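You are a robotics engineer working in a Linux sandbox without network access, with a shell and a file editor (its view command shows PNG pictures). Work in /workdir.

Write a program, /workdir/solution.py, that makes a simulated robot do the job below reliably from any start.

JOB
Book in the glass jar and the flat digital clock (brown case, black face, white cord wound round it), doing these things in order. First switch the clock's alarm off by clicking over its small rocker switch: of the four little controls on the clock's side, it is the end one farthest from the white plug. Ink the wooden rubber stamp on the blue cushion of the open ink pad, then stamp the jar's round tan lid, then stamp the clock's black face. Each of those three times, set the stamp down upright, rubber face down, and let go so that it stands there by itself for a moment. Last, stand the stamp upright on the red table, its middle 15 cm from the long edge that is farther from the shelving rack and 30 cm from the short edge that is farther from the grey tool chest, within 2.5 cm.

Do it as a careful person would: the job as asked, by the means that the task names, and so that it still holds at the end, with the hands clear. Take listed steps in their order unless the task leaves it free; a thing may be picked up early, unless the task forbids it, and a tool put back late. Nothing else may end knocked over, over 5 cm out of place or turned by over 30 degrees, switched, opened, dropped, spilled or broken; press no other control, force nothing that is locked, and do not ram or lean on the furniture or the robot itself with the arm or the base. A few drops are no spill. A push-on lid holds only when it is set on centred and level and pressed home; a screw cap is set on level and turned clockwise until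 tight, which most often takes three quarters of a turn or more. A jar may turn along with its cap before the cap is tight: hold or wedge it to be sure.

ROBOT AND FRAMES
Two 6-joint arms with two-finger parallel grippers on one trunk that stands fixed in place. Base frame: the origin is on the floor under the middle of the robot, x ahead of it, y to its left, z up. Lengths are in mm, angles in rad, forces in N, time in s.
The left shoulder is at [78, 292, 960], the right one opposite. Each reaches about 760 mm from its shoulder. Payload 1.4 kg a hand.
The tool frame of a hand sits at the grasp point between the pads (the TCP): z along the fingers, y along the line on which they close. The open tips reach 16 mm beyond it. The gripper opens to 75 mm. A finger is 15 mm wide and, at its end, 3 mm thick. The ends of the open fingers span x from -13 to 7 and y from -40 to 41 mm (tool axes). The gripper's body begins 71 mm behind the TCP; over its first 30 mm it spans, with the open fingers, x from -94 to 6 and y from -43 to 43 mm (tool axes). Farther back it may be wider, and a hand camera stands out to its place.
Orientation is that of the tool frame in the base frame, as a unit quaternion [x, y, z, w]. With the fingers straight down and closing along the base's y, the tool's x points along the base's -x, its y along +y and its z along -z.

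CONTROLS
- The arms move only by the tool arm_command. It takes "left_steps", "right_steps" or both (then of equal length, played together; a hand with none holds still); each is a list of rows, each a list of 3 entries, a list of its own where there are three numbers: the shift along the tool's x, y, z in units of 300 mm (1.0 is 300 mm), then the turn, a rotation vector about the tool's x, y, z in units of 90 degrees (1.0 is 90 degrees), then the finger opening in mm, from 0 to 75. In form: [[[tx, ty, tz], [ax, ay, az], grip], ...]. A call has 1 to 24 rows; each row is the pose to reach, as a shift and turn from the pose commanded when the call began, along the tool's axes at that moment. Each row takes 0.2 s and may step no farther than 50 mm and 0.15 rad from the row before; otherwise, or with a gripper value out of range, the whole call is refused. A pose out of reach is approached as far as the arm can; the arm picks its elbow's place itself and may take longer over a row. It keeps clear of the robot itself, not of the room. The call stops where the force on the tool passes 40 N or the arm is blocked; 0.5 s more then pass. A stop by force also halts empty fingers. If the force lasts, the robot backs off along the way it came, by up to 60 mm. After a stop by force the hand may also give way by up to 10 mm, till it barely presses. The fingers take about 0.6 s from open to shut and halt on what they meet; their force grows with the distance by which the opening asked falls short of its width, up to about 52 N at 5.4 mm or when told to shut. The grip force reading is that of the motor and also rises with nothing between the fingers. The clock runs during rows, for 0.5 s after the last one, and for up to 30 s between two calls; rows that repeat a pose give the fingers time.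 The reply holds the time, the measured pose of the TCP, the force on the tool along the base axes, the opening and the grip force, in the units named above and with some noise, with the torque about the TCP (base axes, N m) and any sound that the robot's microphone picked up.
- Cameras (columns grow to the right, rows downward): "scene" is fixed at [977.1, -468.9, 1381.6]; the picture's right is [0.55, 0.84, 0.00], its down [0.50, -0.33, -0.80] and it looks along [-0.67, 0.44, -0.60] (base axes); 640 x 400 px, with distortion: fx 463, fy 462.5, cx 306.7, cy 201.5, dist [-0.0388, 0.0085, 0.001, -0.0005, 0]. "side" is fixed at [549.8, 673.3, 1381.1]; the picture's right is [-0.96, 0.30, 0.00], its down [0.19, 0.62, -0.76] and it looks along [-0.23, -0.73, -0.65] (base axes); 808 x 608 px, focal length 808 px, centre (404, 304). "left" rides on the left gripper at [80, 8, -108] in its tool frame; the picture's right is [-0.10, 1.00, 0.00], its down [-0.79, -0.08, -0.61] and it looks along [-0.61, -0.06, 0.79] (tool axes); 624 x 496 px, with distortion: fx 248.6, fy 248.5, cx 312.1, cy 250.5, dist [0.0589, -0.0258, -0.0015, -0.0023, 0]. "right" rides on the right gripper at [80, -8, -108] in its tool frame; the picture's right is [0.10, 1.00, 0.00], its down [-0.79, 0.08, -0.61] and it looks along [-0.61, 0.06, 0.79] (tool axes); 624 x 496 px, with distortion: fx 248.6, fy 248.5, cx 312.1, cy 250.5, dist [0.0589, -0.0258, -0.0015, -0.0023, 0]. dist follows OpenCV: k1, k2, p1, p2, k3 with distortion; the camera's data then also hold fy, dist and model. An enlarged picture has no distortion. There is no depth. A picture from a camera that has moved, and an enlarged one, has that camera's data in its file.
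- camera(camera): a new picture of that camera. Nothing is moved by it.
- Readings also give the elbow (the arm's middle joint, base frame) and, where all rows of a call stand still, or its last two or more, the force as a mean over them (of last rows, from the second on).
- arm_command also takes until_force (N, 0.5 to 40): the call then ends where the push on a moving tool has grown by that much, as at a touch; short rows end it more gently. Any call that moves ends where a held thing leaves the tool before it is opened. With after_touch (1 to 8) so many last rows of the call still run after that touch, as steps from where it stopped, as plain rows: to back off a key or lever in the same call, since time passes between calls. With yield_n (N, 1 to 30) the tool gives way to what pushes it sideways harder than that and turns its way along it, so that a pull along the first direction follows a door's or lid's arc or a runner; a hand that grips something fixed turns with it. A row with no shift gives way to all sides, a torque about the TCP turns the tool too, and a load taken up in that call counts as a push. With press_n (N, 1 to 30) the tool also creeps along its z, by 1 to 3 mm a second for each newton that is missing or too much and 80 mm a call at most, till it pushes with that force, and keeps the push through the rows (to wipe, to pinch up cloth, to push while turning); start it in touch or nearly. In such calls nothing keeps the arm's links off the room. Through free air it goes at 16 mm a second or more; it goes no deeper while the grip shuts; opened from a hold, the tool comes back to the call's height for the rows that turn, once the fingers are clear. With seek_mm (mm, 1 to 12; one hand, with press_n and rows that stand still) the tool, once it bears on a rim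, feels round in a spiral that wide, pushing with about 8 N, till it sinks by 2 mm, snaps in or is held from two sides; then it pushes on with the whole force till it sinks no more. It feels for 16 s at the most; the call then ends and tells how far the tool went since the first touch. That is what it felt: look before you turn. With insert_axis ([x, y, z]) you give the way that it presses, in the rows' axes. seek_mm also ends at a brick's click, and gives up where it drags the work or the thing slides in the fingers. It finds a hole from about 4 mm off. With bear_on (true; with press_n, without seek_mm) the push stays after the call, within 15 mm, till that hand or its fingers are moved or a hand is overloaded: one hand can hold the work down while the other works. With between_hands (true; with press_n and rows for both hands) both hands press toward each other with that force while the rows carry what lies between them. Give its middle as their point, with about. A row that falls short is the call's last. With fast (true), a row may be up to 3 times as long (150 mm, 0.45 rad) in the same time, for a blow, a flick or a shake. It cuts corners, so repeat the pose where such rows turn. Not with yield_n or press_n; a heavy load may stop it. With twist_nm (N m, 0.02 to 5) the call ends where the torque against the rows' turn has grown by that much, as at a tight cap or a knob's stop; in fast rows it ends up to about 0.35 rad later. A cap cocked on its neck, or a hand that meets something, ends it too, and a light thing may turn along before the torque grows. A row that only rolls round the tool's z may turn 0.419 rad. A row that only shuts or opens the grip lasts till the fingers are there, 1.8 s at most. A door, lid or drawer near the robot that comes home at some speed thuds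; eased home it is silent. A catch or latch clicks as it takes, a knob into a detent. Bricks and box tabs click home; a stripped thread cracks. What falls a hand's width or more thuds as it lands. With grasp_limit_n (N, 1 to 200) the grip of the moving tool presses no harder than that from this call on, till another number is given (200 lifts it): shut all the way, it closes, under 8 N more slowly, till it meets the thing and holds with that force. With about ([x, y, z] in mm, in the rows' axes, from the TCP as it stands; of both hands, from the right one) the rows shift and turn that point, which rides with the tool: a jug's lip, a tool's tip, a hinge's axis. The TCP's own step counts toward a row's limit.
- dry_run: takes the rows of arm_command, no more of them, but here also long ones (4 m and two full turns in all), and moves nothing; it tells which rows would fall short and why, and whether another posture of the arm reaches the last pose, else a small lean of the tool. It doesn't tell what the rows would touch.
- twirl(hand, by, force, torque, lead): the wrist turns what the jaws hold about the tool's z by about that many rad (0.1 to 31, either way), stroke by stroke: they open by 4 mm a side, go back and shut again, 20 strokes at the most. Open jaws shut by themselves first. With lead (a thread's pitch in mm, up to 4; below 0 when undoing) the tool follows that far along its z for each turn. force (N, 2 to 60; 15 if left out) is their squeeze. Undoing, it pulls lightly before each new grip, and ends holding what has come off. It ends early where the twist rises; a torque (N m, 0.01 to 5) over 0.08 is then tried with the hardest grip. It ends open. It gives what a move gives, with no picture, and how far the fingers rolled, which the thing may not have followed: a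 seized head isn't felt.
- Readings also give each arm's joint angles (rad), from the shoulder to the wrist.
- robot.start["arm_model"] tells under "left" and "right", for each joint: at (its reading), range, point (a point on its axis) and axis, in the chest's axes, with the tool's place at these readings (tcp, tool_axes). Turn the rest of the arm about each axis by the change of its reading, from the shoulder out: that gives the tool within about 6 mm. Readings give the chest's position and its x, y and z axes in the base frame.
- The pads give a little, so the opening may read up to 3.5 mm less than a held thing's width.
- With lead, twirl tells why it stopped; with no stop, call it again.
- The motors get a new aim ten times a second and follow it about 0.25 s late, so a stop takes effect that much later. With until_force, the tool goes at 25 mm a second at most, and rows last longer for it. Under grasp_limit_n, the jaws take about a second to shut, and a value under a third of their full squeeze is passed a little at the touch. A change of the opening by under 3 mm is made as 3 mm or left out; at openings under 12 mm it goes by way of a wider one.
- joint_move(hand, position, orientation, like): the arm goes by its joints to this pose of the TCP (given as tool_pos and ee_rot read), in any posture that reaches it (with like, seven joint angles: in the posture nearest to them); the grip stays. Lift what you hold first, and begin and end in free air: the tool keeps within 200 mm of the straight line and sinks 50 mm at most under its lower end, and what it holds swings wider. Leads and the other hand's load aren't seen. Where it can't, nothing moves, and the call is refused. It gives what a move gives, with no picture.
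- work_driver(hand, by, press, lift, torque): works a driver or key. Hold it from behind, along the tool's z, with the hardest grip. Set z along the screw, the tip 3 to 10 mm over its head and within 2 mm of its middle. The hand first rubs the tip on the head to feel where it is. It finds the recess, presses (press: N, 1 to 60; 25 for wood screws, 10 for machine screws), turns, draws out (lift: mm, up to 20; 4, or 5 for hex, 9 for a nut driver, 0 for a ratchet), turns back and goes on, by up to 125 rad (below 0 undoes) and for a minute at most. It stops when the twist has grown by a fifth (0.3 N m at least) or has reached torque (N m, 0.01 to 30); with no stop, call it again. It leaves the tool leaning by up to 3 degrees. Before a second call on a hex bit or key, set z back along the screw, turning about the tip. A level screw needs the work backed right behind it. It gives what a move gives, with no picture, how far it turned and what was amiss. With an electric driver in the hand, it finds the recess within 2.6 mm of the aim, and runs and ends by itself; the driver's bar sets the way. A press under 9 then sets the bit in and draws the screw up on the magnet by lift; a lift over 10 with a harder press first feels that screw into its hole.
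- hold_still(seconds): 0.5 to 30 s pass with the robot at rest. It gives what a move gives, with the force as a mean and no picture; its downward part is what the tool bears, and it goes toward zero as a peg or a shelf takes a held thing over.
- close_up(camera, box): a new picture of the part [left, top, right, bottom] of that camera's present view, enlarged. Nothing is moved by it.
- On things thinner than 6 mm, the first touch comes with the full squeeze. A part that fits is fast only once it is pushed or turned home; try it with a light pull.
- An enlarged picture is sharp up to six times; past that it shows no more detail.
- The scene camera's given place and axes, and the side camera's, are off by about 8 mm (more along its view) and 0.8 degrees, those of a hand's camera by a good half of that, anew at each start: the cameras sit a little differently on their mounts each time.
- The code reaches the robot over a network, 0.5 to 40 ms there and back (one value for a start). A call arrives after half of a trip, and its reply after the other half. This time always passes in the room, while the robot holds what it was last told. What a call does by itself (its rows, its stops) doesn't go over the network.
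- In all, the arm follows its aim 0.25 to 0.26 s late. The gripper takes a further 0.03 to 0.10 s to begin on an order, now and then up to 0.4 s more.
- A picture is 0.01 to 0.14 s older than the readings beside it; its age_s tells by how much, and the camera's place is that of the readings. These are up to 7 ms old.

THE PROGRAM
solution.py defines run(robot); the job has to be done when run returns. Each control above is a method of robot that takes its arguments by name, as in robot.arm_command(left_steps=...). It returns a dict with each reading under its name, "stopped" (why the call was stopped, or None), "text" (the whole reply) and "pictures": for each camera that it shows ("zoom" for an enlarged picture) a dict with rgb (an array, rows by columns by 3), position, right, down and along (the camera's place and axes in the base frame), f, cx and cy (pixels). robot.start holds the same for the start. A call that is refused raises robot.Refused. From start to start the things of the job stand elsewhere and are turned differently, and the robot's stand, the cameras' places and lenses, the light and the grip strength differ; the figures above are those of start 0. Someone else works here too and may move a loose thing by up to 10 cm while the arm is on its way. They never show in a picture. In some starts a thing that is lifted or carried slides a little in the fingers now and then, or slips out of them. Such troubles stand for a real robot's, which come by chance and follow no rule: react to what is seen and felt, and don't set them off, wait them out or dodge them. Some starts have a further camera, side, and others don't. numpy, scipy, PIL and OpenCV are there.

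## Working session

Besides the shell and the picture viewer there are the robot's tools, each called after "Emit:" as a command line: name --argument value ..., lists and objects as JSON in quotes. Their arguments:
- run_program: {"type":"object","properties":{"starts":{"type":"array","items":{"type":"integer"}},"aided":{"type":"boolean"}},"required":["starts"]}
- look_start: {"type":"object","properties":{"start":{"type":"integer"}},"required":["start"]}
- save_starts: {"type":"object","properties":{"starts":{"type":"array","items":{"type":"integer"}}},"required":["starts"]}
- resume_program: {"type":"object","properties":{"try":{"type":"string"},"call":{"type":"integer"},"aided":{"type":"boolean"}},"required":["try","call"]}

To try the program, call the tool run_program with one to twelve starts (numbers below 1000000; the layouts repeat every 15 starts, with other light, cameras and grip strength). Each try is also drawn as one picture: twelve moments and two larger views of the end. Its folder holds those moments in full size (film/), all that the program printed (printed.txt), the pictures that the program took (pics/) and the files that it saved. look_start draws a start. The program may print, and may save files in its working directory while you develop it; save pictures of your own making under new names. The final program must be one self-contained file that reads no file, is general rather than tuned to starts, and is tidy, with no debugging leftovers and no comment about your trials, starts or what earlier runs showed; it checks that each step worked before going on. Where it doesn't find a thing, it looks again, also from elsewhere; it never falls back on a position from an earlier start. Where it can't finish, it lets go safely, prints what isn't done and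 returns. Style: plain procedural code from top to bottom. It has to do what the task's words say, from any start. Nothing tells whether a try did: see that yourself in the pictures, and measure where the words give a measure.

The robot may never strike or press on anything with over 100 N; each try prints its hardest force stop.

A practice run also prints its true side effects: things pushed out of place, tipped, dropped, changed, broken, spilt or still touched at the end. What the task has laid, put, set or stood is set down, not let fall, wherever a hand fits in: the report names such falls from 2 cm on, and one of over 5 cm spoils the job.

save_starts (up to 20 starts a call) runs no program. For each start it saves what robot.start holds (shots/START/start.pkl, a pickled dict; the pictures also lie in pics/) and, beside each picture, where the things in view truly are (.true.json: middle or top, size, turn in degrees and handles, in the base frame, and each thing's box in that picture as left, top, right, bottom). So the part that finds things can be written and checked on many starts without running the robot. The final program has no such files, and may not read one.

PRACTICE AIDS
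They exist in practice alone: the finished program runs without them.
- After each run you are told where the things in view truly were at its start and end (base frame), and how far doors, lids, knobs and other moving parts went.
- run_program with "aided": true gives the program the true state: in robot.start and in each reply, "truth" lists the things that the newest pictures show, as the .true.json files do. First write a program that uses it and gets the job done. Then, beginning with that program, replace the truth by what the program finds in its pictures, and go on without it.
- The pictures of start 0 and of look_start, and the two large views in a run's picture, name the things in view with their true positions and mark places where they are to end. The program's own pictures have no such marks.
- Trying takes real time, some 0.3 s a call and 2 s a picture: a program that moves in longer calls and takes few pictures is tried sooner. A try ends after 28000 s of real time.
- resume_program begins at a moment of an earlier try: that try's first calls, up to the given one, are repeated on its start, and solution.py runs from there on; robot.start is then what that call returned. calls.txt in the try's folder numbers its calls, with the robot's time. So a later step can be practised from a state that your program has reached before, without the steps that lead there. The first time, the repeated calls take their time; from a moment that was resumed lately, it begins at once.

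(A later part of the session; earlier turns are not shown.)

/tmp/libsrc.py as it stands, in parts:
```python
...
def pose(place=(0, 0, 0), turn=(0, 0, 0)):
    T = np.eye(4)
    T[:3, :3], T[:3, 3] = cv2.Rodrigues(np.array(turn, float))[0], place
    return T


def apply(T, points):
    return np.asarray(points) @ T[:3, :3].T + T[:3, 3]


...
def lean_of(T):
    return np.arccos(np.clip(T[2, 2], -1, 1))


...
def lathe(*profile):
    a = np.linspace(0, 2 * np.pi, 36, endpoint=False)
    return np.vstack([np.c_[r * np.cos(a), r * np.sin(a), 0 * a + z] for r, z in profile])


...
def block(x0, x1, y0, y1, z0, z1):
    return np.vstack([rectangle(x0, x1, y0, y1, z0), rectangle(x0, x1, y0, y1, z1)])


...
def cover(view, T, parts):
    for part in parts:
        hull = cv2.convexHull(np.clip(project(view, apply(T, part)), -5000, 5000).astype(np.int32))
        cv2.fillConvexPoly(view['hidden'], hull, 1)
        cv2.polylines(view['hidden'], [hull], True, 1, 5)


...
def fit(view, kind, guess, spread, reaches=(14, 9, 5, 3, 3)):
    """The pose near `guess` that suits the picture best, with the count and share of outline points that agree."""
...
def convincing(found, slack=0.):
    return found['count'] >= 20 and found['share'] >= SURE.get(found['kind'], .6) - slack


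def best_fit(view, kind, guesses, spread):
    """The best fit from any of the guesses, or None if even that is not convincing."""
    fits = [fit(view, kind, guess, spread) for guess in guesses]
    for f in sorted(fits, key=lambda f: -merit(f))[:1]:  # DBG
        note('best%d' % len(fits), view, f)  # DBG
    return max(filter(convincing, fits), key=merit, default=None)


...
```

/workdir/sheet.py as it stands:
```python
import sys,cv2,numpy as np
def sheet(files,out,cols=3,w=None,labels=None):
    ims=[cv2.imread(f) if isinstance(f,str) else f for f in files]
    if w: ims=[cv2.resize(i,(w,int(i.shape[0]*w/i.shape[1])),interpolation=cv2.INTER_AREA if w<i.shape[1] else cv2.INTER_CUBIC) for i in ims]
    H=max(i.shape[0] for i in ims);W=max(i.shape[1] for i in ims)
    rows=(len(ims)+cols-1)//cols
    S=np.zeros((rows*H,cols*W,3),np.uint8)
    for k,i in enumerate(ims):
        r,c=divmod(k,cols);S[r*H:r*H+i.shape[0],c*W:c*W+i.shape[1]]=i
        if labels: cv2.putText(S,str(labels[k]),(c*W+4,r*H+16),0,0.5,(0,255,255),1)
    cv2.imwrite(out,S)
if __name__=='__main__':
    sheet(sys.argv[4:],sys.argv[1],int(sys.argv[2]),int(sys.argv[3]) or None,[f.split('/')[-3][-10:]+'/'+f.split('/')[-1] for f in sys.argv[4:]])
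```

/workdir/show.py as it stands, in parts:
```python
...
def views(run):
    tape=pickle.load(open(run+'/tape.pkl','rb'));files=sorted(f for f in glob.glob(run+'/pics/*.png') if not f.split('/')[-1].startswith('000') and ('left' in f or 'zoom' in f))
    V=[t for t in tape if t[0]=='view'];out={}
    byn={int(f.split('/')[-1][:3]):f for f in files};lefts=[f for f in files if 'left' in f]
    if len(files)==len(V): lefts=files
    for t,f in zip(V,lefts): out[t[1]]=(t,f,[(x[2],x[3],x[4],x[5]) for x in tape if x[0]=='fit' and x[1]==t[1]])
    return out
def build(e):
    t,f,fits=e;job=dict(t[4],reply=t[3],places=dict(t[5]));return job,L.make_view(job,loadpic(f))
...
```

```bash
cd /workdir && cat > ht.py <<'EOF'
import show,glob,numpy as np,sys,pickle
from multiprocessing import Pool
L=show.L
def variant(view,held,margin,mask,below=.8,spread=(6,6,6,.15,.15,.15)):
    view=dict(view);last=view['tool']@held
    if mask:
        view['hidden']=view['hidden'].copy();L.cover(view,view['tool'],[L.block(-30,-2,-16,16,-30,0)] if mask==2 else [L.lathe((14,0))[:,[0,1,2]]*0+L.apply(held,L.lathe((15,66)))]+[L.apply(held,L.lathe((15,64),(10,80)))])
    found=L.fit(view,'stamp',last,[3,3,3,.02,.02,.05])
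    if found['share']<below:
        knob,axis=L.apply(last,L.KNOB),view['tool'][:3,1]
        swung=[L.pose(knob,axis*a)@L.pose(-knob)@last for a in np.radians([0,-12,12,-25,25,-45,45,-70,70])]
        other=L.best_fit(view,'stamp',swung,list(spread))
        if other and other['share']>found['share']+margin and np.linalg.norm(L.apply(other['pose'],L.KNOB)-knob)<15: found=other
    return found['pose'] if L.convincing(found,.1) else last
def variant2(view,held,margin,mask,below=.8):
    """swings about the knob are tried with the same tight prior"""
    view=dict(view);last=view['tool']@held
    if mask:
        view['hidden']=view['hidden'].copy();L.cover(view,view['tool'],[L.apply(held,L.lathe((15,64),(10,80)))])
    found=L.fit(view,'stamp',last,[3,3,3,.02,.02,.05])
    if found['share']<below:
        knob,axis=L.apply(last,L.KNOB),view['tool'][:3,1]
        swung=[L.pose(knob,axis*a)@L.pose(-knob)@last for a in np.radians(np.arange(-72,73,8))]
        other=L.best_fit(view,'stamp',swung,[2,2,2,.04,.04,.05])
        if other and other['share']>found['share']+margin: found=other
    return found['pose'] if L.convincing(found,.1) else last
VAR={'cur':lambda v,h:variant(v,h,.1,0),'m25':lambda v,h:variant(v,h,.25,0),'mask.1':lambda v,h:variant(v,h,.1,1),'mask.2':lambda v,h:variant(v,h,.2,1),
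     'v2 .2':lambda v,h:variant2(v,h,.2,0),'v2mask.15':lambda v,h:variant2(v,h,.15,1)}
PERT=[('none',0,0),('s8',8,0),('s15',15,0),('s25',25,0),('s40',40,0),('t4',0,4),('t8',0,8)]
def work(d):
    try: V=show.views(d)
    except Exception: return []
    out=[];ref=None;k=0;rng=np.random.default_rng(1)
    for n in sorted(V):
        h=V[n][0][4]['held']
        if h is None: ref=None;continue
        if ref is None: ref=h;k=0
        k+=1
        if k not in (1,2,3) or not V[n][1].endswith('left.png'): continue
        job,v=show.build(V[n]);T=v['tool']@ref
        if not 20<job['reply']['left_grip_width']<45 or L.lean_of(T)>.1: continue
        for name,s,t in PERT:
            if name!='none' and k!=2: continue
            knob=L.apply(ref,L.KNOB);h=L.pose(knob,(0,np.radians(s)*rng.choice([-1,1]),0))@L.pose(-knob)@ref@L.pose((0,0,t))
            for vn,f in VAR.items():
                P=f(v,h);out.append((name,vn,np.degrees(np.arccos(np.clip(P[:3,2]@T[:3,2],-1,1))),np.linalg.norm((P-T)[:2,3]),abs(P[2,3]-T[2,3])))
    return out
if __name__=='__main__':
    ds=sorted(glob.glob('runs/018*')+glob.glob('runs/020*')+glob.glob('runs/024*'))
    R=sum(Pool(4).map(work,ds),[])
    for name,_,_ in PERT:
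        for vn in VAR:
            e=np.array([r[2:] for r in R if r[0]==name and r[1]==vn])
            print('%-5s %-10s n %d tilt med %.1f p90 %.1f max %.1f  >6: %d | xy p90 %.1f max %.1f | z p90 %.1f max %.1f'%(name,vn,len(e),np.median(e[:,0]),np.percentile(e[:,0],90),e[:,0].max(),(e[:,0]>6).sum(),np.percentile(e[:,1],90),e[:,1].max(),np.percentile(e[:,2],90),e[:,2].max()))
EOF
nproc; time OMP_NUM_THREADS=1 python3 ht.py
```

```text
2
   best9 stamp (492.2 140.5 788.2 yaw 45.7 lean 1.5) 71 0.77
   best9 stamp (492.2 140.5 788.2 yaw 45.7 lean 1.5) 71 0.77
   best9 stamp (496.9 142.9 781.3 yaw 46.2 lean 2.2) 70 0.74
   best19 stamp (491.7 140.8 788.6 yaw 45.8 lean 0.2) 69 0.76
   best9 stamp (326.0 256.6 834.8 yaw 14.7 lean 0.6) 77 0.84
   best9 stamp (496.9 142.9 781.3 yaw 46.2 lean 2.2) 70 0.74
   best9 stamp (326.0 256.6 834.8 yaw 14.7 lean 0.6) 77 0.84
   best9 stamp (478.3 132.1 835.9 yaw -55.1 lean 3.8) 89 0.97
   best9 stamp (389.6 55.5 835.3 yaw 41.2 lean 3.3) 90 0.83
   best9 stamp (326.7 255.7 834.3 yaw 14.8 lean 0.8) 76 0.97
   best9 stamp (326.7 255.7 834.3 yaw 14.8 lean 0.8) 76 0.97
   best9 stamp (495.7 143.4 782.0 yaw 46.1 lean 1.3) 64 0.8
   best19 stamp (327.0 255.4 833.9 yaw 14.8 lean 1.7) 74 0.82
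   best9 stamp (478.3 132.1 835.9 yaw -55.1 lean 3.8) 89 0.97
   best9 stamp (389.6 55.5 835.3 yaw 41.2 lean 3.3) 90 0.83
   best9 stamp (495.7 143.4 782.0 yaw 46.1 lean 1.3) 64 0.8
   best9 stamp (388.9 55.8 835.8 yaw 40.8 lean 2.8) 85 0.92
   best9 stamp (478.3 135.7 837.9 yaw -57.0 lean 2.0) 76 0.95
   best19 stamp (326.9 255.5 834.1 yaw 14.8 lean 0.6) 74 0.97
   best19 stamp (496.4 143.1 781.5 yaw 46.0 lean 1.5) 66 0.69
   best9 stamp (388.9 55.8 835.8 yaw 40.8 lean 2.8) 85 0.92
   best9 stamp (478.3 135.7 837.9 yaw -57.0 lean 2.0) 76 0.95
   best9 stamp (327.1 255.3 834.0 yaw 14.6 lean 2.7) 75 0.84
   best19 stamp (495.8 143.4 781.9 yaw 45.8 lean 1.0) 59 0.76
   best9 stamp (327.1 255.3 834.0 yaw 14.6 lean 2.7) 75 0.84
   best19 stamp (389.5 55.5 835.4 yaw 40.9 lean 2.6) 90 0.81
   best19 stamp (478.4 132.0 835.9 yaw -55.5 lean 3.4) 88 0.96
   best9 stamp (326.3 256.4 834.7 yaw 14.8 lean 0.4) 76 0.97
   best9 stamp (333.5 139.6 829.5 yaw 21.0 lean 2.6) 73 0.8
   best9 stamp (326.3 256.4 834.7 yaw 14.8 lean 0.4) 76 0.97
   best19 stamp (388.9 55.8 835.8 yaw 40.9 lean 2.3) 84 0.91
   best19 stamp (478.3 138.7 839.1 yaw -58.4 lean 1.1) 75 0.93
   best9 stamp (333.5 139.6 829.5 yaw 21.0 lean 2.6) 73 0.8
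   best9 stamp (478.3 131.9 835.9 yaw -55.1 lean 3.9) 89 0.97
   best9 stamp (389.0 55.8 835.6 yaw 41.0 lean 3.0) 88 0.81
   best9 stamp (478.3 131.9 835.9 yaw -55.1 lean 3.9) 89 0.97
   best9 stamp (331.5 141.4 830.8 yaw 19.8 lean 0.9) 72 0.91
   best19 stamp (327.3 255.1 833.7 yaw 14.8 lean 2.0) 76 0.85
   best9 stamp (478.3 134.6 837.3 yaw -56.4 lean 2.6) 79 1.0
   best9 stamp (389.0 55.8 835.6 yaw 41.0 lean 3.0) 88 0.81
   best9 stamp (331.5 141.4 830.8 yaw 19.8 lean 0.9) 72 0.91
   best9 stamp (478.3 134.6 837.3 yaw -56.4 lean 2.6) 79 1.0
   best19 stamp (327.2 255.1 833.9 yaw 14.9 lean 1.0) 75 0.97
   best9 stamp (388.7 55.9 835.8 yaw 40.7 lean 2.6) 87 0.94
   best9 stamp (326.0 256.6 834.8 yaw 14.7 lean 0.6) 77 0.84
   best9 stamp (388.7 55.9 835.8 yaw 40.7 lean 2.6) 87 0.94
   best19 stamp (332.2 140.8 830.3 yaw 19.9 lean 0.8) 73 0.78
   best19 stamp (478.4 131.8 835.8 yaw -55.4 lean 3.7) 85 0.92
   best9 stamp (326.0 256.6 834.8 yaw 14.7 lean 0.6) 77 0.84
   best9 stamp (325.2 257.6 835.7 yaw 14.2 lean 1.8) 75 0.97
   best9 stamp (325.2 257.6 835.7 yaw 14.2 lean 1.8) 75 0.97
   best19 stamp (332.1 140.9 830.4 yaw 19.8 lean 0.7) 72 0.9
   best19 stamp (389.8 55.4 835.2 yaw 41.0 lean 2.9) 85 0.79
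   best19 stamp (478.3 138.0 838.7 yaw -58.1 lean 1.0) 75 0.94
   best9 stamp (333.2 139.9 829.7 yaw 20.9 lean 2.4) 73 0.8
   best9 stamp (478.3 131.7 835.8 yaw -55.0 lean 4.0) 87 0.96
   best19 stamp (327.3 255.1 833.7 yaw 14.8 lean 2.0) 76 0.85
   best19 stamp (389.5 55.5 835.4 yaw 40.9 lean 2.6) 83 0.89
   best9 stamp (333.2 139.9 829.7 yaw 20.9 lean 2.4) 73 0.8
   best9 stamp (478.3 131.7 835.8 yaw -55.0 lean 4.0) 87 0.96
   best9 stamp (389.4 55.6 835.4 yaw 41.1 lean 3.1) 90 0.83
   best19 stamp (327.2 255.1 833.9 yaw 14.9 lean 1.0) 75 0.97
   best9 stamp (332.2 140.7 830.3 yaw 20.2 lean 1.4) 72 0.91
   best9 stamp (478.4 134.0 837.0 yaw -56.3 lean 2.7) 79 1.0
   best9 stamp (327.4 255.0 833.7 yaw 14.8 lean 3.0) 75 0.84
   best9 stamp (389.4 55.6 835.4 yaw 41.1 lean 3.1) 90 0.83
   best9 stamp (478.4 134.0 837.0 yaw -56.3 lean 2.7) 79 1.0
   best9 stamp (332.2 140.7 830.3 yaw 20.2 lean 1.4) 72 0.91
   best9 stamp (388.7 55.9 835.9 yaw 40.7 lean 2.7) 87 0.94
   best9 stamp (327.4 255.0 833.7 yaw 14.8 lean 3.0) 75 0.84
   best9 stamp (326.3 256.3 834.7 yaw 14.4 lean 0.4) 74 0.96
   best9 stamp (388.7 55.9 835.9 yaw 40.7 lean 2.7) 87 0.94
   best9 stamp (326.3 256.3 834.7 yaw 14.4 lean 0.4) 74 0.96
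   best19 stamp (478.4 131.8 835.8 yaw -55.4 lean 3.7) 85 0.92
   best19 stamp (332.4 140.6 830.2 yaw 20.1 lean 1.2) 74 0.8
   best19 stamp (389.8 55.4 835.2 yaw 41.0 lean 2.9) 85 0.79
   best19 stamp (327.0 255.4 833.9 yaw 14.8 lean 1.7) 74 0.82
   best19 stamp (478.3 138.0 838.7 yaw -58.1 lean 1.0) 75 0.94
   best19 stamp (332.5 140.5 830.1 yaw 20.1 lean 1.2) 73 0.92
   best19 stamp (389.5 55.5 835.4 yaw 40.9 lean 2.6) 83 0.89
   best19 stamp (326.9 255.5 834.1 yaw 14.8 lean 0.6) 74 0.97
   best9 stamp (478.3 131.3 835.7 yaw -54.9 lean 4.4) 88 0.96
   best9 stamp (333.5 139.6 829.4 yaw 21.0 lean 2.7) 75 0.81
   best9 stamp (388.9 55.8 835.7 yaw 41.0 lean 2.9) 88 0.81
   best9 stamp (388.9 55.8 835.7 yaw 41.0 lean 2.9) 88 0.81
   best9 stamp (478.3 131.3 835.7 yaw -54.9 lean 4.4) 88 0.96
   best9 stamp (333.5 139.6 829.4 yaw 21.0 lean 2.7) 75 0.81
   best9 stamp (388.7 56.0 835.9 yaw 40.7 lean 2.5) 86 0.91
   best9 stamp (478.3 134.5 837.3 yaw -56.4 lean 2.6) 77 0.96
   best9 stamp (333.4 139.6 829.5 yaw 21.0 lean 2.5) 70 0.9
   best9 stamp (388.7 56.0 835.9 yaw 40.7 lean 2.5) 86 0.91
   best9 stamp (333.4 139.6 829.5 yaw 21.0 lean 2.5) 70 0.9
   best9 stamp (478.3 134.5 837.3 yaw -56.4 lean 2.6) 77 0.96
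   best19 stamp (389.5 55.5 835.4 yaw 40.9 lean 2.6) 90 0.81
   best19 stamp (332.4 140.6 830.2 yaw 20.1 lean 1.2) 74 0.8
   best19 stamp (388.9 55.8 835.8 yaw 40.9 lean 2.3) 84 0.91
   best9 stamp (389.1 55.7 835.6 yaw 41.0 lean 2.9) 89 0.81
   best19 stamp (478.4 132.0 835.9 yaw -55.5 lean 3.4) 88 0.96
   best9 stamp (561.0 158.4 908.7 yaw 56.2 lean 1.9) 80 0.88
   best9 stamp (389.1 55.7 835.6 yaw 41.0 lean 2.9) 89 0.81
   best19 stamp (332.5 140.5 830.1 yaw 20.1 lean 1.2) 73 0.92
   best9 stamp (561.0 158.4 908.7 yaw 56.2 lean 1.9) 80 0.88
   best19 stamp (478.3 138.7 839.1 yaw -58.4 lean 1.1) 75 0.93
   best9 stamp (555.9 158.6 911.5 yaw 54.6 lean 1.4) 74 0.96
   best9 stamp (333.5 139.6 829.5 yaw 21.0 lean 2.7) 72 0.8
   best9 stamp (555.9 158.6 911.5 yaw 54.6 lean 1.4) 74 0.96
   best19 stamp (388.7 55.9 835.9 yaw 40.7 lean 2.4) 86 0.8
   best9 stamp (333.5 139.6 829.5 yaw 21.0 lean 2.7) 72 0.8
   best9 stamp (383.8 58.9 839.7 yaw 32.1 lean 5.9) 62 0.56
   best9 stamp (331.9 141.0 830.5 yaw 20.0 lean 1.1) 72 0.91
   best9 stamp (331.9 141.0 830.5 yaw 20.0 lean 1.1) 72 0.91
   best19 stamp (332.2 140.8 830.3 yaw 19.9 lean 0.8) 73 0.78
   best9 stamp (383.8 58.9 839.7 yaw 32.1 lean 5.9) 62 0.56
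   best19 stamp (560.1 158.5 909.1 yaw 56.0 lean 1.0) 78 0.87
   best9 stamp (387.8 56.5 836.4 yaw 40.3 lean 2.1) 80 0.87
   best19 stamp (332.1 140.9 830.4 yaw 19.8 lean 0.7) 72 0.9
   best9 stamp (483.7 86.6 809.3 yaw -61.3 lean 2.7) 79 0.84
   best9 stamp (387.8 56.5 836.4 yaw 40.3 lean 2.1) 80 0.87
   best9 stamp (333.2 139.9 829.7 yaw 20.9 lean 2.5) 72 0.78
   best19 stamp (559.5 158.5 909.6 yaw 55.4 lean 0.7) 73 0.95
   best9 stamp (483.7 86.6 809.3 yaw -61.3 lean 2.7) 79 0.84
   best9 stamp (333.2 139.9 829.7 yaw 20.9 lean 2.5) 72 0.78
   best9 stamp (561.4 158.4 908.6 yaw 56.0 lean 2.1) 81 0.9
   best19 stamp (383.4 60.7 841.0 yaw 37.7 lean 7.6) 53 0.48
   best19 stamp (483.0 86.7 809.5 yaw -60.9 lean 1.6) 77 0.84
   best9 stamp (561.4 158.4 908.6 yaw 56.0 lean 2.1) 81 0.9
   best19 stamp (383.9 60.5 840.7 yaw 37.5 lean 7.6) 48 0.52
   best9 stamp (558.8 158.6 909.9 yaw 55.7 lean 0.6) 74 0.96
   best19 stamp (331.6 141.2 830.7 yaw 19.6 lean 0.7) 73 0.78
   best9 stamp (558.8 158.6 909.9 yaw 55.7 lean 0.6) 74 0.96
   best9 stamp (604.2 223.8 925.1 yaw -90.8 lean 6.4) 79 0.86
   best9 stamp (331.6 141.3 830.8 yaw 19.7 lean 1.1) 74 0.79
   best9 stamp (604.2 223.8 925.1 yaw -90.8 lean 6.4) 79 0.86
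   best9 stamp (331.6 141.3 830.8 yaw 19.7 lean 1.1) 74 0.79
   best19 stamp (559.6 158.5 909.4 yaw 55.7 lean 0.6) 77 0.86
   best9 stamp (601.1 226.1 926.8 yaw -89.0 lean 3.9) 73 0.91
   best9 stamp (595.4 152.6 918.0 yaw 64.2 lean 1.3) 93 0.85
   best9 stamp (601.1 226.1 926.8 yaw -89.0 lean 3.9) 73 0.91
   best19 stamp (330.6 142.2 831.6 yaw 18.6 lean 0.2) 70 0.73
   best19 stamp (558.9 158.5 909.9 yaw 55.4 lean 0.3) 76 0.97
   best9 stamp (595.4 152.6 918.0 yaw 64.2 lean 1.3) 93 0.85
   best9 stamp (595.4 152.6 918.1 yaw 64.0 lean 1.3) 94 1.0
   best9 stamp (595.4 152.6 918.1 yaw 64.0 lean 1.3) 94 1.0
   best9 stamp (560.1 158.5 909.1 yaw 56.3 lean 1.3) 79 0.89
   best19 stamp (603.0 224.8 925.6 yaw -90.3 lean 5.0) 78 0.82
   best9 stamp (560.1 158.5 909.1 yaw 56.3 lean 1.3) 79 0.89
   best9 stamp (559.0 169.6 912.4 yaw 56.5 lean 3.5) 83 0.86
   best19 stamp (602.3 225.3 926.1 yaw -89.6 lean 4.3) 70 0.9
   best9 stamp (604.0 223.9 925.2 yaw -90.9 lean 6.3) 77 0.84
   best19 stamp (596.2 152.4 917.7 yaw 64.4 lean 1.8) 93 0.85
   best9 stamp (556.6 158.6 911.1 yaw 54.8 lean 0.9) 73 0.95
   best9 stamp (604.0 223.9 925.2 yaw -90.9 lean 6.3) 77 0.84
   best9 stamp (600.6 226.6 927.1 yaw -88.9 lean 3.7) 74 0.93
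   best9 stamp (559.0 169.6 912.4 yaw 56.5 lean 3.5) 83 0.86
   best9 stamp (600.6 226.6 927.1 yaw -88.9 lean 3.7) 74 0.93
   best9 stamp (556.6 158.6 911.1 yaw 54.8 lean 0.9) 73 0.95
   best9 stamp (556.4 170.3 913.8 yaw 56.1 lean 1.8) 80 0.99
   best19 stamp (596.1 152.4 917.7 yaw 64.5 lean 1.9) 92 0.99
   best9 stamp (556.4 170.3 913.8 yaw 56.1 lean 1.8) 80 0.99
   best9 stamp (596.3 152.4 917.6 yaw 64.6 lean 2.2) 93 0.85
   best19 stamp (559.6 158.5 909.4 yaw 55.7 lean 0.6) 77 0.86
   best19 stamp (602.4 225.2 926.0 yaw -89.8 lean 4.2) 75 0.81
   best9 stamp (596.3 152.4 917.6 yaw 64.6 lean 2.2) 93 0.85
   best19 stamp (601.8 225.7 926.4 yaw -89.5 lean 3.8) 72 0.9
   best19 stamp (558.5 169.8 912.6 yaw 56.5 lean 2.6) 82 0.86
   best19 stamp (558.9 158.5 909.9 yaw 55.4 lean 0.3) 76 0.97
   best9 stamp (595.7 152.6 917.9 yaw 64.3 lean 1.5) 93 1.0
   best9 stamp (604.2 223.8 925.1 yaw -90.8 lean 6.4) 79 0.86
   best9 stamp (561.4 158.4 908.6 yaw 56.0 lean 2.1) 81 0.9
   best9 stamp (595.7 152.6 917.9 yaw 64.3 lean 1.5) 93 1.0
   best19 stamp (557.6 170.0 913.2 yaw 56.3 lean 2.2) 79 0.99
   best9 stamp (604.2 223.8 925.1 yaw -90.8 lean 6.4) 79 0.86
   best9 stamp (561.4 158.4 908.6 yaw 56.0 lean 2.1) 81 0.9
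   best9 stamp (557.6 158.6 910.6 yaw 55.5 lean 0.4) 72 0.95
   best9 stamp (600.5 226.5 927.2 yaw -88.7 lean 3.1) 73 0.91
   best9 stamp (558.6 169.7 912.6 yaw 56.4 lean 3.2) 83 0.86
   best9 stamp (557.6 158.6 910.6 yaw 55.5 lean 0.4) 72 0.95
   best9 stamp (600.5 226.5 927.2 yaw -88.7 lean 3.1) 73 0.91
   best19 stamp (595.8 152.5 917.8 yaw 64.5 lean 1.5) 91 0.84
   best9 stamp (558.6 169.7 912.6 yaw 56.4 lean 3.2) 83 0.86
   best9 stamp (556.0 170.4 914.0 yaw 56.0 lean 1.5) 80 0.99
   best19 stamp (560.1 158.5 909.1 yaw 56.0 lean 1.0) 78 0.87
   best19 stamp (595.8 152.5 917.8 yaw 64.4 lean 1.5) 92 1.0
   best19 stamp (602.4 225.2 926.0 yaw -89.8 lean 4.2) 75 0.81
   best9 stamp (556.0 170.4 914.0 yaw 56.0 lean 1.5) 80 0.99
   best19 stamp (559.5 158.5 909.6 yaw 55.4 lean 0.7) 73 0.95
   best9 stamp (594.8 152.8 918.3 yaw 63.7 lean 1.1) 93 0.85
   best19 stamp (601.8 225.7 926.4 yaw -89.5 lean 3.8) 72 0.9
   best9 stamp (594.8 152.8 918.3 yaw 63.7 lean 1.1) 93 0.85
   best19 stamp (557.9 169.9 913.0 yaw 56.4 lean 2.1) 79 0.83
   best9 stamp (604.0 223.9 925.2 yaw -90.9 lean 6.3) 77 0.84
   best9 stamp (595.5 152.6 918.0 yaw 64.1 lean 1.4) 93 1.0
   best19 stamp (557.2 170.1 913.4 yaw 56.2 lean 1.8) 79 0.99
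   best9 stamp (604.0 223.9 925.2 yaw -90.9 lean 6.3) 77 0.84
   best9 stamp (595.5 152.6 918.0 yaw 64.1 lean 1.4) 93 1.0
   best9 stamp (601.0 226.2 926.9 yaw -88.9 lean 3.8) 73 0.91
   best9 stamp (558.3 169.8 912.8 yaw 56.4 lean 3.0) 81 0.85
   best9 stamp (601.0 226.2 926.9 yaw -88.9 lean 3.8) 73 0.91
   best9 stamp (480.1 -97.6 884.1 yaw 44.5 lean 3.3) 69 0.7
   best19 stamp (595.8 152.5 917.8 yaw 64.5 lean 1.5) 91 0.84
   best9 stamp (480.1 -97.6 884.1 yaw 44.5 lean 3.3) 69 0.7
   best9 stamp (558.3 169.8 912.8 yaw 56.4 lean 3.0) 81 0.85
   best19 stamp (603.0 224.8 925.6 yaw -90.3 lean 5.0) 78 0.82
   best9 stamp (555.7 170.5 914.1 yaw 56.0 lean 1.3) 81 0.99
   best9 stamp (555.7 170.5 914.1 yaw 56.0 lean 1.3) 81 0.99
   best19 stamp (595.8 152.5 917.8 yaw 64.4 lean 1.5) 92 1.0
   best19 stamp (602.3 225.3 926.1 yaw -89.6 lean 4.3) 70 0.9
   best9 stamp (595.9 152.5 917.8 yaw 64.4 lean 2.2) 92 0.84
   best9 stamp (603.6 224.3 925.4 yaw -90.6 lean 6.0) 76 0.82
   best19 stamp (481.3 -98.6 883.6 yaw 44.8 lean 3.5) 66 0.67
   best9 stamp (603.6 224.3 925.4 yaw -90.6 lean 6.0) 76 0.82
   best9 stamp (595.9 152.5 917.8 yaw 64.4 lean 2.2) 92 0.84
   best19 stamp (557.9 169.9 913.0 yaw 56.4 lean 2.1) 79 0.83
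   best9 stamp (482.0 -98.9 883.3 yaw 45.7 lean 5.2) 68 0.69
   best9 stamp (596.5 152.3 917.5 yaw 64.8 lean 2.7) 92 1.0
   best19 stamp (557.2 170.1 913.4 yaw 56.2 lean 1.8) 79 0.99
   best9 stamp (596.5 152.3 917.5 yaw 64.8 lean 2.7) 92 1.0
   best9 stamp (482.0 -98.9 883.3 yaw 45.7 lean 5.2) 68 0.69
   best19 stamp (602.1 225.4 926.3 yaw -89.6 lean 4.4) 73 0.78
   best9 stamp (557.7 169.9 913.0 yaw 56.2 lean 2.6) 82 0.85
   best9 stamp (479.7 -97.3 884.3 yaw 44.2 lean 3.0) 67 0.82
   best9 stamp (603.0 224.6 925.7 yaw -90.4 lean 5.4) 75 0.81
   best9 stamp (557.7 169.9 913.0 yaw 56.2 lean 2.6) 82 0.85
   best19 stamp (596.2 152.4 917.7 yaw 64.4 lean 1.8) 93 0.85
   best9 stamp (479.7 -97.3 884.3 yaw 44.2 lean 3.0) 67 0.82
   best9 stamp (556.3 170.3 913.8 yaw 56.1 lean 1.7) 80 0.99
   best9 stamp (603.0 224.6 925.7 yaw -90.4 lean 5.4) 75 0.81
   best9 stamp (556.3 170.3 913.8 yaw 56.1 lean 1.7) 80 0.99
   best19 stamp (596.1 152.4 917.7 yaw 64.5 lean 1.9) 92 0.99
   best19 stamp (481.3 -98.6 883.6 yaw 44.8 lean 3.5) 66 0.67
   best19 stamp (601.3 226.1 926.8 yaw -89.0 lean 4.2) 72 0.76
   best19 stamp (558.5 169.8 912.6 yaw 56.5 lean 2.6) 82 0.86
   best19 stamp (557.6 170.0 913.2 yaw 56.3 lean 2.2) 79 0.99
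   best19 stamp (480.9 -98.2 883.8 yaw 44.9 lean 3.3) 63 0.76
   best9 stamp (641.2 201.8 890.2 yaw -88.1 lean 0.4) 84 0.82
   best9 stamp (481.7 -98.6 883.4 yaw 46.0 lean 5.0) 69 0.7
   best9 stamp (508.9 -99.1 876.8 yaw 46.5 lean 3.3) 80 0.7
   best9 stamp (641.2 201.8 890.2 yaw -88.1 lean 0.4) 84 0.82
   best9 stamp (481.7 -98.6 883.4 yaw 46.0 lean 5.0) 69 0.7
   best9 stamp (508.9 -99.1 876.8 yaw 46.5 lean 3.3) 80 0.7
   best9 stamp (479.2 -96.9 884.6 yaw 43.6 lean 2.3) 67 0.82
   best9 stamp (508.6 -98.9 876.8 yaw 46.1 lean 3.4) 81 0.8
   best19 stamp (644.2 201.8 889.1 yaw -87.9 lean 0.7) 80 0.8
   best9 stamp (508.6 -98.9 876.8 yaw 46.1 lean 3.4) 81 0.8
   best9 stamp (479.2 -96.9 884.6 yaw 43.6 lean 2.3) 67 0.82
< truncated lines 247-3032 >
...9 stamp (409.7 268.1 815.5 yaw 81.5 lean 1.2) 85 0.89
   best19 stamp (486.3 -83.8 870.4 yaw 44.4 lean 3.5) 54 0.67
   best9 stamp (440.1 229.6 824.9 yaw 82.4 lean 1.9) 83 0.82
   best9 stamp (408.2 268.5 816.5 yaw 81.9 lean 1.2) 79 0.99
   best19 stamp (469.1 -113.8 893.4 yaw -134.5 lean 3.3) 83 0.95
   best9 stamp (486.5 -84.3 869.4 yaw 43.4 lean 11.3) 64 0.67
   best9 stamp (408.2 268.5 816.5 yaw 81.9 lean 1.2) 79 0.99
   best9 stamp (440.9 229.4 824.6 yaw 82.1 lean 3.3) 83 0.98
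   best9 stamp (469.4 -114.4 893.0 yaw -135.0 lean 1.1) 79 0.78
   best9 stamp (486.5 -84.3 869.4 yaw 43.4 lean 11.3) 64 0.67
   best9 stamp (440.9 229.4 824.6 yaw 82.1 lean 3.3) 83 0.98
   best9 stamp (469.4 -114.4 893.0 yaw -135.0 lean 1.1) 79 0.78
   best9 stamp (485.4 -83.1 870.5 yaw 43.8 lean 5.2) 56 0.69
   best19 stamp (409.6 268.1 815.5 yaw 81.2 lean 0.8) 82 0.85
   best9 stamp (469.4 -114.4 893.0 yaw -135.0 lean 1.0) 78 0.9
   best9 stamp (485.4 -83.1 870.5 yaw 43.8 lean 5.2) 56 0.69
   best19 stamp (441.2 229.3 824.5 yaw 81.7 lean 2.3) 85 0.86
   best9 stamp (469.4 -114.4 893.0 yaw -135.0 lean 1.0) 78 0.9
   best19 stamp (408.8 268.3 816.1 yaw 81.1 lean 0.8) 80 0.99
   best19 stamp (487.6 -84.7 869.9 yaw 44.0 lean 4.4) 61 0.65
   best9 stamp (410.6 267.9 815.1 yaw 81.1 lean 1.6) 83 0.89
   best19 stamp (440.7 229.4 824.7 yaw 81.8 lean 2.1) 80 0.94
   best19 stamp (468.8 -112.9 893.8 yaw -134.7 lean 4.8) 79 0.76
   best9 stamp (410.6 267.9 815.1 yaw 81.1 lean 1.6) 83 0.89
   best19 stamp (486.6 -84.1 870.2 yaw 44.4 lean 4.2) 56 0.7
   best9 stamp (409.6 268.2 815.6 yaw 81.2 lean 1.4) 78 0.99
   best19 stamp (470.3 -116.1 892.2 yaw -135.3 lean 0.5) 75 0.87
   best9 stamp (409.6 268.2 815.6 yaw 81.2 lean 1.4) 78 0.99
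   best9 stamp (486.1 -84.0 869.5 yaw 43.3 lean 11.5) 65 0.66
   best9 stamp (469.3 -114.2 893.1 yaw -134.9 lean 1.4) 77 0.76
   best9 stamp (486.1 -84.0 869.5 yaw 43.3 lean 11.5) 65 0.66
   best9 stamp (485.7 -83.4 870.4 yaw 43.6 lean 5.5) 57 0.7
   best9 stamp (469.3 -114.2 893.1 yaw -134.9 lean 1.4) 77 0.76
   best9 stamp (485.7 -83.4 870.4 yaw 43.6 lean 5.5) 57 0.7
   best19 stamp (410.5 267.9 815.1 yaw 81.3 lean 1.1) 86 0.92
   best9 stamp (470.0 -115.5 892.5 yaw -135.6 lean 0.4) 78 0.9
   best19 stamp (486.7 -84.0 870.4 yaw 44.2 lean 2.6) 52 0.55
   best19 stamp (409.5 268.1 815.7 yaw 81.2 lean 0.8) 81 1.0
   best9 stamp (470.0 -115.5 892.5 yaw -135.6 lean 0.4) 78 0.9
   best9 stamp (410.2 268.0 815.3 yaw 81.4 lean 1.6) 85 0.91
   best9 stamp (410.2 268.0 815.3 yaw 81.4 lean 1.6) 85 0.91
   best9 stamp (409.8 268.1 815.6 yaw 81.1 lean 1.5) 78 0.97
   best9 stamp (409.8 268.1 815.6 yaw 81.1 lean 1.5) 78 0.97
   best19 stamp (485.8 -83.5 870.7 yaw 44.2 lean 2.8) 54 0.68
   best19 stamp (468.9 -113.4 893.6 yaw -134.4 lean 3.7) 83 0.81
   best9 stamp (486.4 -84.3 869.5 yaw 43.3 lean 10.8) 61 0.64
   best19 stamp (410.0 268.0 815.4 yaw 81.3 lean 1.0) 86 0.91
   best9 stamp (486.4 -84.3 869.5 yaw 43.3 lean 10.8) 61 0.64
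   best19 stamp (469.0 -113.4 893.6 yaw -134.6 lean 3.8) 83 0.93
   best19 stamp (409.1 268.2 815.9 yaw 81.3 lean 0.5) 82 1.0
   best9 stamp (486.1 -83.7 870.2 yaw 43.8 lean 6.1) 57 0.7
   best9 stamp (469.7 -115.0 892.7 yaw -135.4 lean 0.4) 79 0.77
   best9 stamp (486.1 -83.7 870.2 yaw 43.8 lean 6.1) 57 0.7
   best9 stamp (469.7 -115.0 892.7 yaw -135.4 lean 0.4) 79 0.77
   best9 stamp (451.6 261.7 779.5 yaw 81.7 lean 1.3) 79 0.84
   best19 stamp (468.7 -112.8 894.0 yaw -134.1 lean 4.3) 77 0.74
   best19 stamp (487.0 -84.3 870.1 yaw 44.0 lean 3.9) 58 0.62
   best9 stamp (469.8 -115.0 892.8 yaw -135.5 lean 0.5) 78 0.76
   best9 stamp (469.8 -115.0 892.8 yaw -135.5 lean 0.5) 78 0.76
   best9 stamp (451.6 261.7 779.5 yaw 81.7 lean 1.3) 79 0.84
   best19 stamp (470.0 -115.6 892.5 yaw -135.2 lean 0.4) 80 0.78
   best19 stamp (486.3 -83.8 870.4 yaw 44.4 lean 3.5) 54 0.67
   best9 stamp (486.4 -84.2 869.4 yaw 43.9 lean 12.1) 68 0.69
   best19 stamp (449.1 261.9 780.7 yaw 81.4 lean 0.8) 76 0.81
   best9 stamp (485.1 -165.2 839.6 yaw -136.3 lean 0.6) 82 0.8
   best9 stamp (486.4 -84.2 869.4 yaw 43.9 lean 12.1) 68 0.69
   best9 stamp (485.1 -165.2 839.6 yaw -136.3 lean 0.6) 82 0.8
   best9 stamp (485.7 -83.3 870.5 yaw 44.3 lean 4.7) 57 0.7
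   best9 stamp (485.7 -83.3 870.5 yaw 44.3 lean 4.7) 57 0.7
   best19 stamp (484.6 -164.0 840.2 yaw -135.7 lean 3.5) 80 0.8
   best9 stamp (486.5 -170.5 833.9 yaw -138.1 lean 3.9) 74 0.77
   best19 stamp (489.8 -86.4 869.1 yaw 45.0 lean 7.8) 52 0.55
   best9 stamp (486.5 -170.5 833.9 yaw -138.1 lean 3.9) 74 0.77
   best9 stamp (484.1 -168.6 835.5 yaw -137.1 lean 3.1) 69 0.82
   best19 stamp (485.9 -83.5 870.7 yaw 44.3 lean 2.9) 53 0.66
   best9 stamp (484.1 -168.6 835.5 yaw -137.1 lean 3.1) 69 0.82
   best9 stamp (487.0 -84.4 869.8 yaw 42.9 lean 6.5) 64 0.69
   best9 stamp (487.0 -84.4 869.8 yaw 42.9 lean 6.5) 64 0.69
   best19 stamp (483.1 -167.3 836.2 yaw -135.7 lean 0.5) 69 0.69
   best9 stamp (485.4 -83.2 870.6 yaw 43.8 lean 5.1) 56 0.7
   best9 stamp (485.4 -83.2 870.6 yaw 43.8 lean 5.1) 56 0.7
   best19 stamp (483.0 -167.3 836.1 yaw -135.9 lean 0.3) 70 0.81
   best19 stamp (489.6 -86.2 869.2 yaw 44.9 lean 7.7) 53 0.55
   best9 stamp (438.8 225.7 827.4 yaw -97.5 lean 0.6) 82 0.81
   best19 stamp (485.5 -83.1 871.2 yaw 44.8 lean 1.7) 52 0.64
   best9 stamp (438.8 225.7 827.4 yaw -97.5 lean 0.6) 82 0.81
   best9 stamp (439.4 225.7 827.2 yaw -97.8 lean 1.0) 83 0.97
   best9 stamp (439.4 225.7 827.2 yaw -97.8 lean 1.0) 83 0.97
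   best9 stamp (501.6 -72.2 863.7 yaw 46.5 lean 1.7) 69 0.73
   best9 stamp (501.6 -72.2 863.7 yaw 46.5 lean 1.7) 69 0.73
   best19 stamp (440.2 225.6 826.8 yaw -97.5 lean 1.4) 83 0.82
   best19 stamp (439.8 225.7 827.1 yaw -97.7 lean 0.9) 83 0.95
   best19 stamp (501.6 -72.6 863.7 yaw 46.4 lean 1.3) 68 0.7
   best9 stamp (439.4 225.7 827.1 yaw -97.6 lean 1.2) 83 0.82
   best9 stamp (498.5 -67.6 865.6 yaw 45.3 lean 1.8) 74 0.77
   best9 stamp (439.4 225.7 827.1 yaw -97.6 lean 1.2) 83 0.82
   best9 stamp (498.5 -67.6 865.6 yaw 45.3 lean 1.8) 74 0.77
   best9 stamp (439.7 225.6 827.0 yaw -97.7 lean 1.9) 83 0.97
   best9 stamp (499.0 -68.3 865.2 yaw 45.3 lean 1.2) 75 0.9
   best9 stamp (439.7 225.6 827.0 yaw -97.7 lean 1.9) 83 0.97
   best9 stamp (499.0 -68.3 865.2 yaw 45.3 lean 1.2) 75 0.9
   best19 stamp (439.8 225.7 827.0 yaw -97.5 lean 1.0) 87 0.84
   best19 stamp (501.6 -72.6 863.7 yaw 46.4 lean 1.3) 68 0.7
   best19 stamp (439.3 225.7 827.3 yaw -97.8 lean 0.5) 83 0.95
   best9 stamp (440.9 225.5 826.5 yaw -97.2 lean 2.3) 82 0.83
   best19 stamp (500.1 -70.1 864.5 yaw 45.3 lean 1.2) 68 0.83
   best9 stamp (440.9 225.5 826.5 yaw -97.2 lean 2.3) 82 0.83
   best9 stamp (498.9 -68.1 865.3 yaw 44.8 lean 1.5) 71 0.74
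   best9 stamp (439.5 225.6 827.1 yaw -97.6 lean 1.5) 83 0.97
   best9 stamp (439.5 225.6 827.1 yaw -97.6 lean 1.5) 83 0.97
   best9 stamp (498.9 -68.1 865.3 yaw 44.8 lean 1.5) 71 0.74
   best9 stamp (499.3 -68.8 865.0 yaw 45.0 lean 1.1) 73 0.88
   best19 stamp (440.8 225.5 826.6 yaw -97.5 lean 1.9) 84 0.84
   best9 stamp (499.3 -68.8 865.0 yaw 45.0 lean 1.1) 73 0.88
   best19 stamp (439.9 225.6 826.9 yaw -97.6 lean 1.7) 81 0.94
   best19 stamp (501.1 -71.8 864.0 yaw 46.4 lean 1.4) 67 0.71
   best9 stamp (439.2 225.7 827.3 yaw -97.5 lean 0.6) 82 0.83
   best9 stamp (439.2 225.7 827.3 yaw -97.5 lean 0.6) 82 0.83
   best19 stamp (499.7 -69.5 864.8 yaw 45.3 lean 1.1) 71 0.86
   best9 stamp (439.8 225.6 827.0 yaw -97.6 lean 2.1) 82 0.95
   best9 stamp (439.8 225.6 827.0 yaw -97.6 lean 2.1) 82 0.95
   best9 stamp (501.6 -72.2 863.7 yaw 46.5 lean 1.7) 69 0.73
   best9 stamp (501.6 -72.2 863.7 yaw 46.5 lean 1.7) 69 0.73
   best19 stamp (440.2 225.6 826.8 yaw -97.5 lean 1.4) 83 0.82
   best9 stamp (499.2 -68.6 865.1 yaw 45.1 lean 1.1) 73 0.89
   best9 stamp (499.2 -68.6 865.1 yaw 45.1 lean 1.1) 73 0.89
   best19 stamp (439.8 225.7 827.1 yaw -97.7 lean 0.9) 83 0.95
   best19 stamp (498.2 -67.0 866.1 yaw 45.6 lean 4.4) 68 0.71
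   best19 stamp (498.2 -67.0 866.1 yaw 45.6 lean 4.4) 72 0.86
   best9 stamp (500.6 -70.6 864.3 yaw 46.3 lean 1.5) 68 0.73
   best9 stamp (500.6 -70.6 864.3 yaw 46.3 lean 1.5) 68 0.73
   best9 stamp (499.0 -68.3 865.2 yaw 45.2 lean 1.2) 74 0.89
   best9 stamp (499.0 -68.3 865.2 yaw 45.2 lean 1.2) 74 0.89
   best19 stamp (501.6 -72.6 863.7 yaw 46.4 lean 1.3) 68 0.7
   best19 stamp (500.1 -70.1 864.5 yaw 45.3 lean 1.2) 68 0.83
   best9 stamp (498.7 -67.8 865.4 yaw 45.1 lean 1.5) 71 0.75
   best9 stamp (498.7 -67.8 865.4 yaw 45.1 lean 1.5) 71 0.75
   best19 stamp (501.1 -71.9 864.1 yaw 46.1 lean 1.3) 64 0.67
   best9 stamp (501.0 -71.5 863.9 yaw 45.2 lean 1.7) 75 0.77
   best9 stamp (501.0 -71.5 863.9 yaw 45.2 lean 1.7) 75 0.77
   best19 stamp (499.7 -69.5 864.9 yaw 45.5 lean 1.2) 68 0.74
   best9 stamp (521.0 -117.4 820.5 yaw 45.5 lean 0.2) 74 0.79
   best9 stamp (521.0 -117.4 820.5 yaw 45.5 lean 0.2) 74 0.79
   best19 stamp (524.0 -122.5 818.7 yaw 46.6 lean 0.9) 70 0.72
   best9 stamp (521.3 -120.6 827.8 yaw 44.6 lean 4.9) 75 0.81
   best9 stamp (521.3 -120.6 827.8 yaw 44.6 lean 4.9) 75 0.81
   best19 stamp (522.9 -121.9 827.1 yaw 45.1 lean 6.2) 74 0.79
   best9 stamp (476.5 263.3 820.8 yaw 81.9 lean 3.5) 80 0.86
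   best9 stamp (476.5 263.3 820.8 yaw 81.9 lean 3.5) 80 0.86
   best19 stamp (475.9 263.3 821.3 yaw 81.8 lean 1.6) 76 0.81
   best9 stamp (477.0 263.2 820.5 yaw 82.6 lean 5.1) 83 0.88
   best9 stamp (477.0 263.2 820.5 yaw 82.6 lean 5.1) 83 0.88
   best9 stamp (475.1 263.4 821.4 yaw 82.0 lean 2.1) 78 0.97
   best9 stamp (475.1 263.4 821.4 yaw 82.0 lean 2.1) 78 0.97
   best19 stamp (476.2 263.3 821.0 yaw 81.8 lean 2.4) 76 0.82
   best19 stamp (476.0 263.3 821.2 yaw 81.7 lean 2.0) 76 0.95
   best9 stamp (476.5 263.3 820.8 yaw 81.9 lean 3.5) 80 0.86
   best9 stamp (476.5 263.3 820.8 yaw 81.9 lean 3.5) 80 0.86
   best9 stamp (476.5 263.2 820.9 yaw 81.7 lean 3.9) 76 0.97
   best9 stamp (476.5 263.2 820.9 yaw 81.7 lean 3.9) 76 0.97
   best19 stamp (476.2 263.3 821.0 yaw 81.8 lean 2.4) 76 0.82
   best19 stamp (476.0 263.3 821.2 yaw 81.7 lean 2.0) 76 0.95
   best9 stamp (477.4 263.2 820.3 yaw 82.5 lean 5.6) 81 0.86
   best9 stamp (477.4 263.2 820.3 yaw 82.5 lean 5.6) 81 0.86
   best9 stamp (476.7 263.2 820.8 yaw 81.8 lean 4.3) 76 0.97
   best9 stamp (476.7 263.2 820.8 yaw 81.8 lean 4.3) 76 0.97
   best19 stamp (475.9 263.3 821.3 yaw 81.8 lean 1.6) 76 0.81
   best19 stamp (475.7 263.3 821.4 yaw 81.9 lean 1.5) 73 0.91
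   best9 stamp (477.2 263.2 820.4 yaw 82.5 lean 5.4) 80 0.85
   best9 stamp (477.2 263.2 820.4 yaw 82.5 lean 5.4) 80 0.85
   best19 stamp (478.7 263.0 820.1 yaw 81.9 lean 6.0) 84 0.88
   best9 stamp (476.4 263.3 820.9 yaw 82.0 lean 3.4) 79 0.85
   best9 stamp (476.4 263.3 820.9 yaw 82.0 lean 3.4) 79 0.85
   best19 stamp (475.0 263.4 821.8 yaw 81.7 lean 0.6) 73 0.78
none  cur        n 292 tilt med 0.7 p90 1.3 max 11.9  >6: 6 | xy p90 3.1 max 4.8 | z p90 1.1 max 3.9
none  m25        n 292 tilt med 0.7 p90 1.1 max 1.7  >6: 0 | xy p90 3.1 max 4.8 | z p90 1.1 max 3.9
none  mask.1     n 292 tilt med 0.6 p90 1.0 max 7.5  >6: 1 | xy p90 3.4 max 4.8 | z p90 1.4 max 3.7
none  mask.2     n 292 tilt med 0.6 p90 1.0 max 1.7  >6: 0 | xy p90 3.4 max 4.8 | z p90 1.4 max 3.7
none  v2 .2      n 292 tilt med 0.7 p90 1.1 max 1.7  >6: 0 | xy p90 3.1 max 4.8 | z p90 1.1 max 3.9
none  v2mask.15  n 292 tilt med 0.6 p90 1.0 max 1.7  >6: 0 | xy p90 3.4 max 4.8 | z p90 1.4 max 3.7
s8    cur        n 99 tilt med 2.7 p90 7.2 max 11.7  >6: 15 | xy p90 3.6 max 6.8 | z p90 1.5 max 3.7
s8    m25        n 99 tilt med 7.1 p90 7.9 max 11.7  >6: 74 | xy p90 6.1 max 8.6 | z p90 2.5 max 3.7
s8    mask.1     n 99 tilt med 1.7 p90 6.5 max 8.3  >6: 12 | xy p90 4.2 max 7.0 | z p90 2.0 max 3.5
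s8    mask.2     n 99 tilt med 1.7 p90 7.5 max 8.3  >6: 24 | xy p90 4.8 max 8.0 | z p90 2.7 max 3.7
s8    v2 .2      n 99 tilt med 7.1 p90 7.8 max 8.6  >6: 65 | xy p90 6.1 max 8.6 | z p90 2.6 max 4.0
s8    v2mask.15  n 99 tilt med 1.4 p90 7.5 max 8.3  >6: 18 | xy p90 4.4 max 8.0 | z p90 1.9 max 4.4
s15   cur        n 99 tilt med 2.5 p90 4.6 max 14.7  >6: 6 | xy p90 3.2 max 11.5 | z p90 1.3 max 3.4
s15   m25        n 99 tilt med 2.5 p90 5.2 max 15.0  >6: 9 | xy p90 3.5 max 16.0 | z p90 1.4 max 3.4
s15   mask.1     n 99 tilt med 1.5 p90 3.2 max 7.4  >6: 1 | xy p90 4.1 max 8.7 | z p90 2.0 max 3.1
s15   mask.2     n 99 tilt med 1.5 p90 3.2 max 7.4  >6: 1 | xy p90 4.1 max 8.7 | z p90 2.0 max 3.1
s15   v2 .2      n 99 tilt med 1.7 p90 3.4 max 14.8  >6: 3 | xy p90 2.8 max 15.6 | z p90 0.9 max 3.8
s15   v2mask.15  n 99 tilt med 1.3 p90 2.8 max 4.7  >6: 0 | xy p90 5.3 max 7.2 | z p90 2.4 max 3.8
s25   cur        n 99 tilt med 2.6 p90 4.6 max 11.0  >6: 6 | xy p90 3.3 max 7.2 | z p90 1.3 max 3.6
s25   m25        n 99 tilt med 2.6 p90 4.6 max 11.0  >6: 6 | xy p90 3.3 max 7.2 | z p90 1.3 max 3.6
s25   mask.1     n 99 tilt med 1.7 p90 3.2 max 6.9  >6: 2 | xy p90 4.3 max 7.5 | z p90 2.1 max 3.7
s25   mask.2     n 99 tilt med 1.7 p90 3.2 max 6.9  >6: 2 | xy p90 4.3 max 7.5 | z p90 2.1 max 3.7
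s25   v2 .2      n 99 tilt med 1.7 p90 3.5 max 25.0  >6: 4 | xy p90 2.9 max 26.0 | z p90 1.1 max 5.5
s25   v2mask.15  n 99 tilt med 1.4 p90 2.6 max 7.5  >6: 1 | xy p90 3.8 max 7.1 | z p90 1.6 max 3.8
s40   cur        n 99 tilt med 2.4 p90 5.0 max 10.3  >6: 5 | xy p90 3.3 max 7.2 | z p90 1.3 max 3.3
s40   m25        n 99 tilt med 2.4 p90 5.0 max 10.3  >6: 5 | xy p90 3.3 max 7.2 | z p90 1.3 max 3.3
s40   mask.1     n 99 tilt med 1.6 p90 3.5 max 6.5  >6: 1 | xy p90 4.1 max 5.4 | z p90 2.0 max 3.1
s40   mask.2     n 99 tilt med 1.6 p90 3.5 max 6.5  >6: 1 | xy p90 4.1 max 5.4 | z p90 2.0 max 3.1
s40   v2 .2      n 99 tilt med 1.7 p90 3.0 max 9.7  >6: 3 | xy p90 2.8 max 7.7 | z p90 0.9 max 4.0
s40   v2mask.15  n 99 tilt med 1.4 p90 2.3 max 9.3  >6: 1 | xy p90 2.9 max 7.8 | z p90 1.1 max 4.0
t4    cur        n 99 tilt med 0.6 p90 1.6 max 8.8  >6: 3 | xy p90 3.2 max 5.0 | z p90 1.3 max 3.1
t4    m25        n 99 tilt med 0.6 p90 1.0 max 1.6  >6: 0 | xy p90 3.3 max 5.0 | z p90 1.4 max 3.1
t4    mask.1     n 99 tilt med 0.6 p90 1.0 max 7.4  >6: 1 | xy p90 4.0 max 5.0 | z p90 1.8 max 2.8
t4    mask.2     n 99 tilt med 0.6 p90 1.0 max 1.6  >6: 0 | xy p90 4.0 max 5.0 | z p90 1.8 max 2.8
t4    v2 .2      n 99 tilt med 0.6 p90 1.0 max 1.6  >6: 0 | xy p90 3.3 max 5.0 | z p90 1.4 max 3.1
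t4    v2mask.15  n 99 tilt med 0.6 p90 1.0 max 1.6  >6: 0 | xy p90 4.0 max 5.0 | z p90 1.8 max 2.8
t8    cur        n 99 tilt med 0.6 p90 1.1 max 7.4  >6: 2 | xy p90 3.7 max 5.2 | z p90 1.8 max 8.0
t8    m25        n 99 tilt med 0.6 p90 1.0 max 1.6  >6: 0 | xy p90 3.7 max 5.2 | z p90 1.9 max 8.0
t8    mask.1     n 99 tilt med 0.5 p90 1.0 max 6.5  >6: 1 | xy p90 4.2 max 5.6 | z p90 2.1 max 8.0
t8    mask.2     n 99 tilt med 0.5 p90 0.9 max 1.6  >6: 0 | xy p90 4.2 max 5.6 | z p90 2.1 max 8.0
t8    v2 .2      n 99 tilt med 0.6 p90 1.0 max 1.6  >6: 0 | xy p90 3.7 max 5.2 | z p90 1.9 max 8.0
t8    v2mask.15  n 99 tilt med 0.5 p90 0.9 max 1.6  >6: 0 | xy p90 4.2 max 5.6 | z p90 2.1 max 8.0
real	5m17.787s
user	10m18.514s
sys	0m0.514s
```

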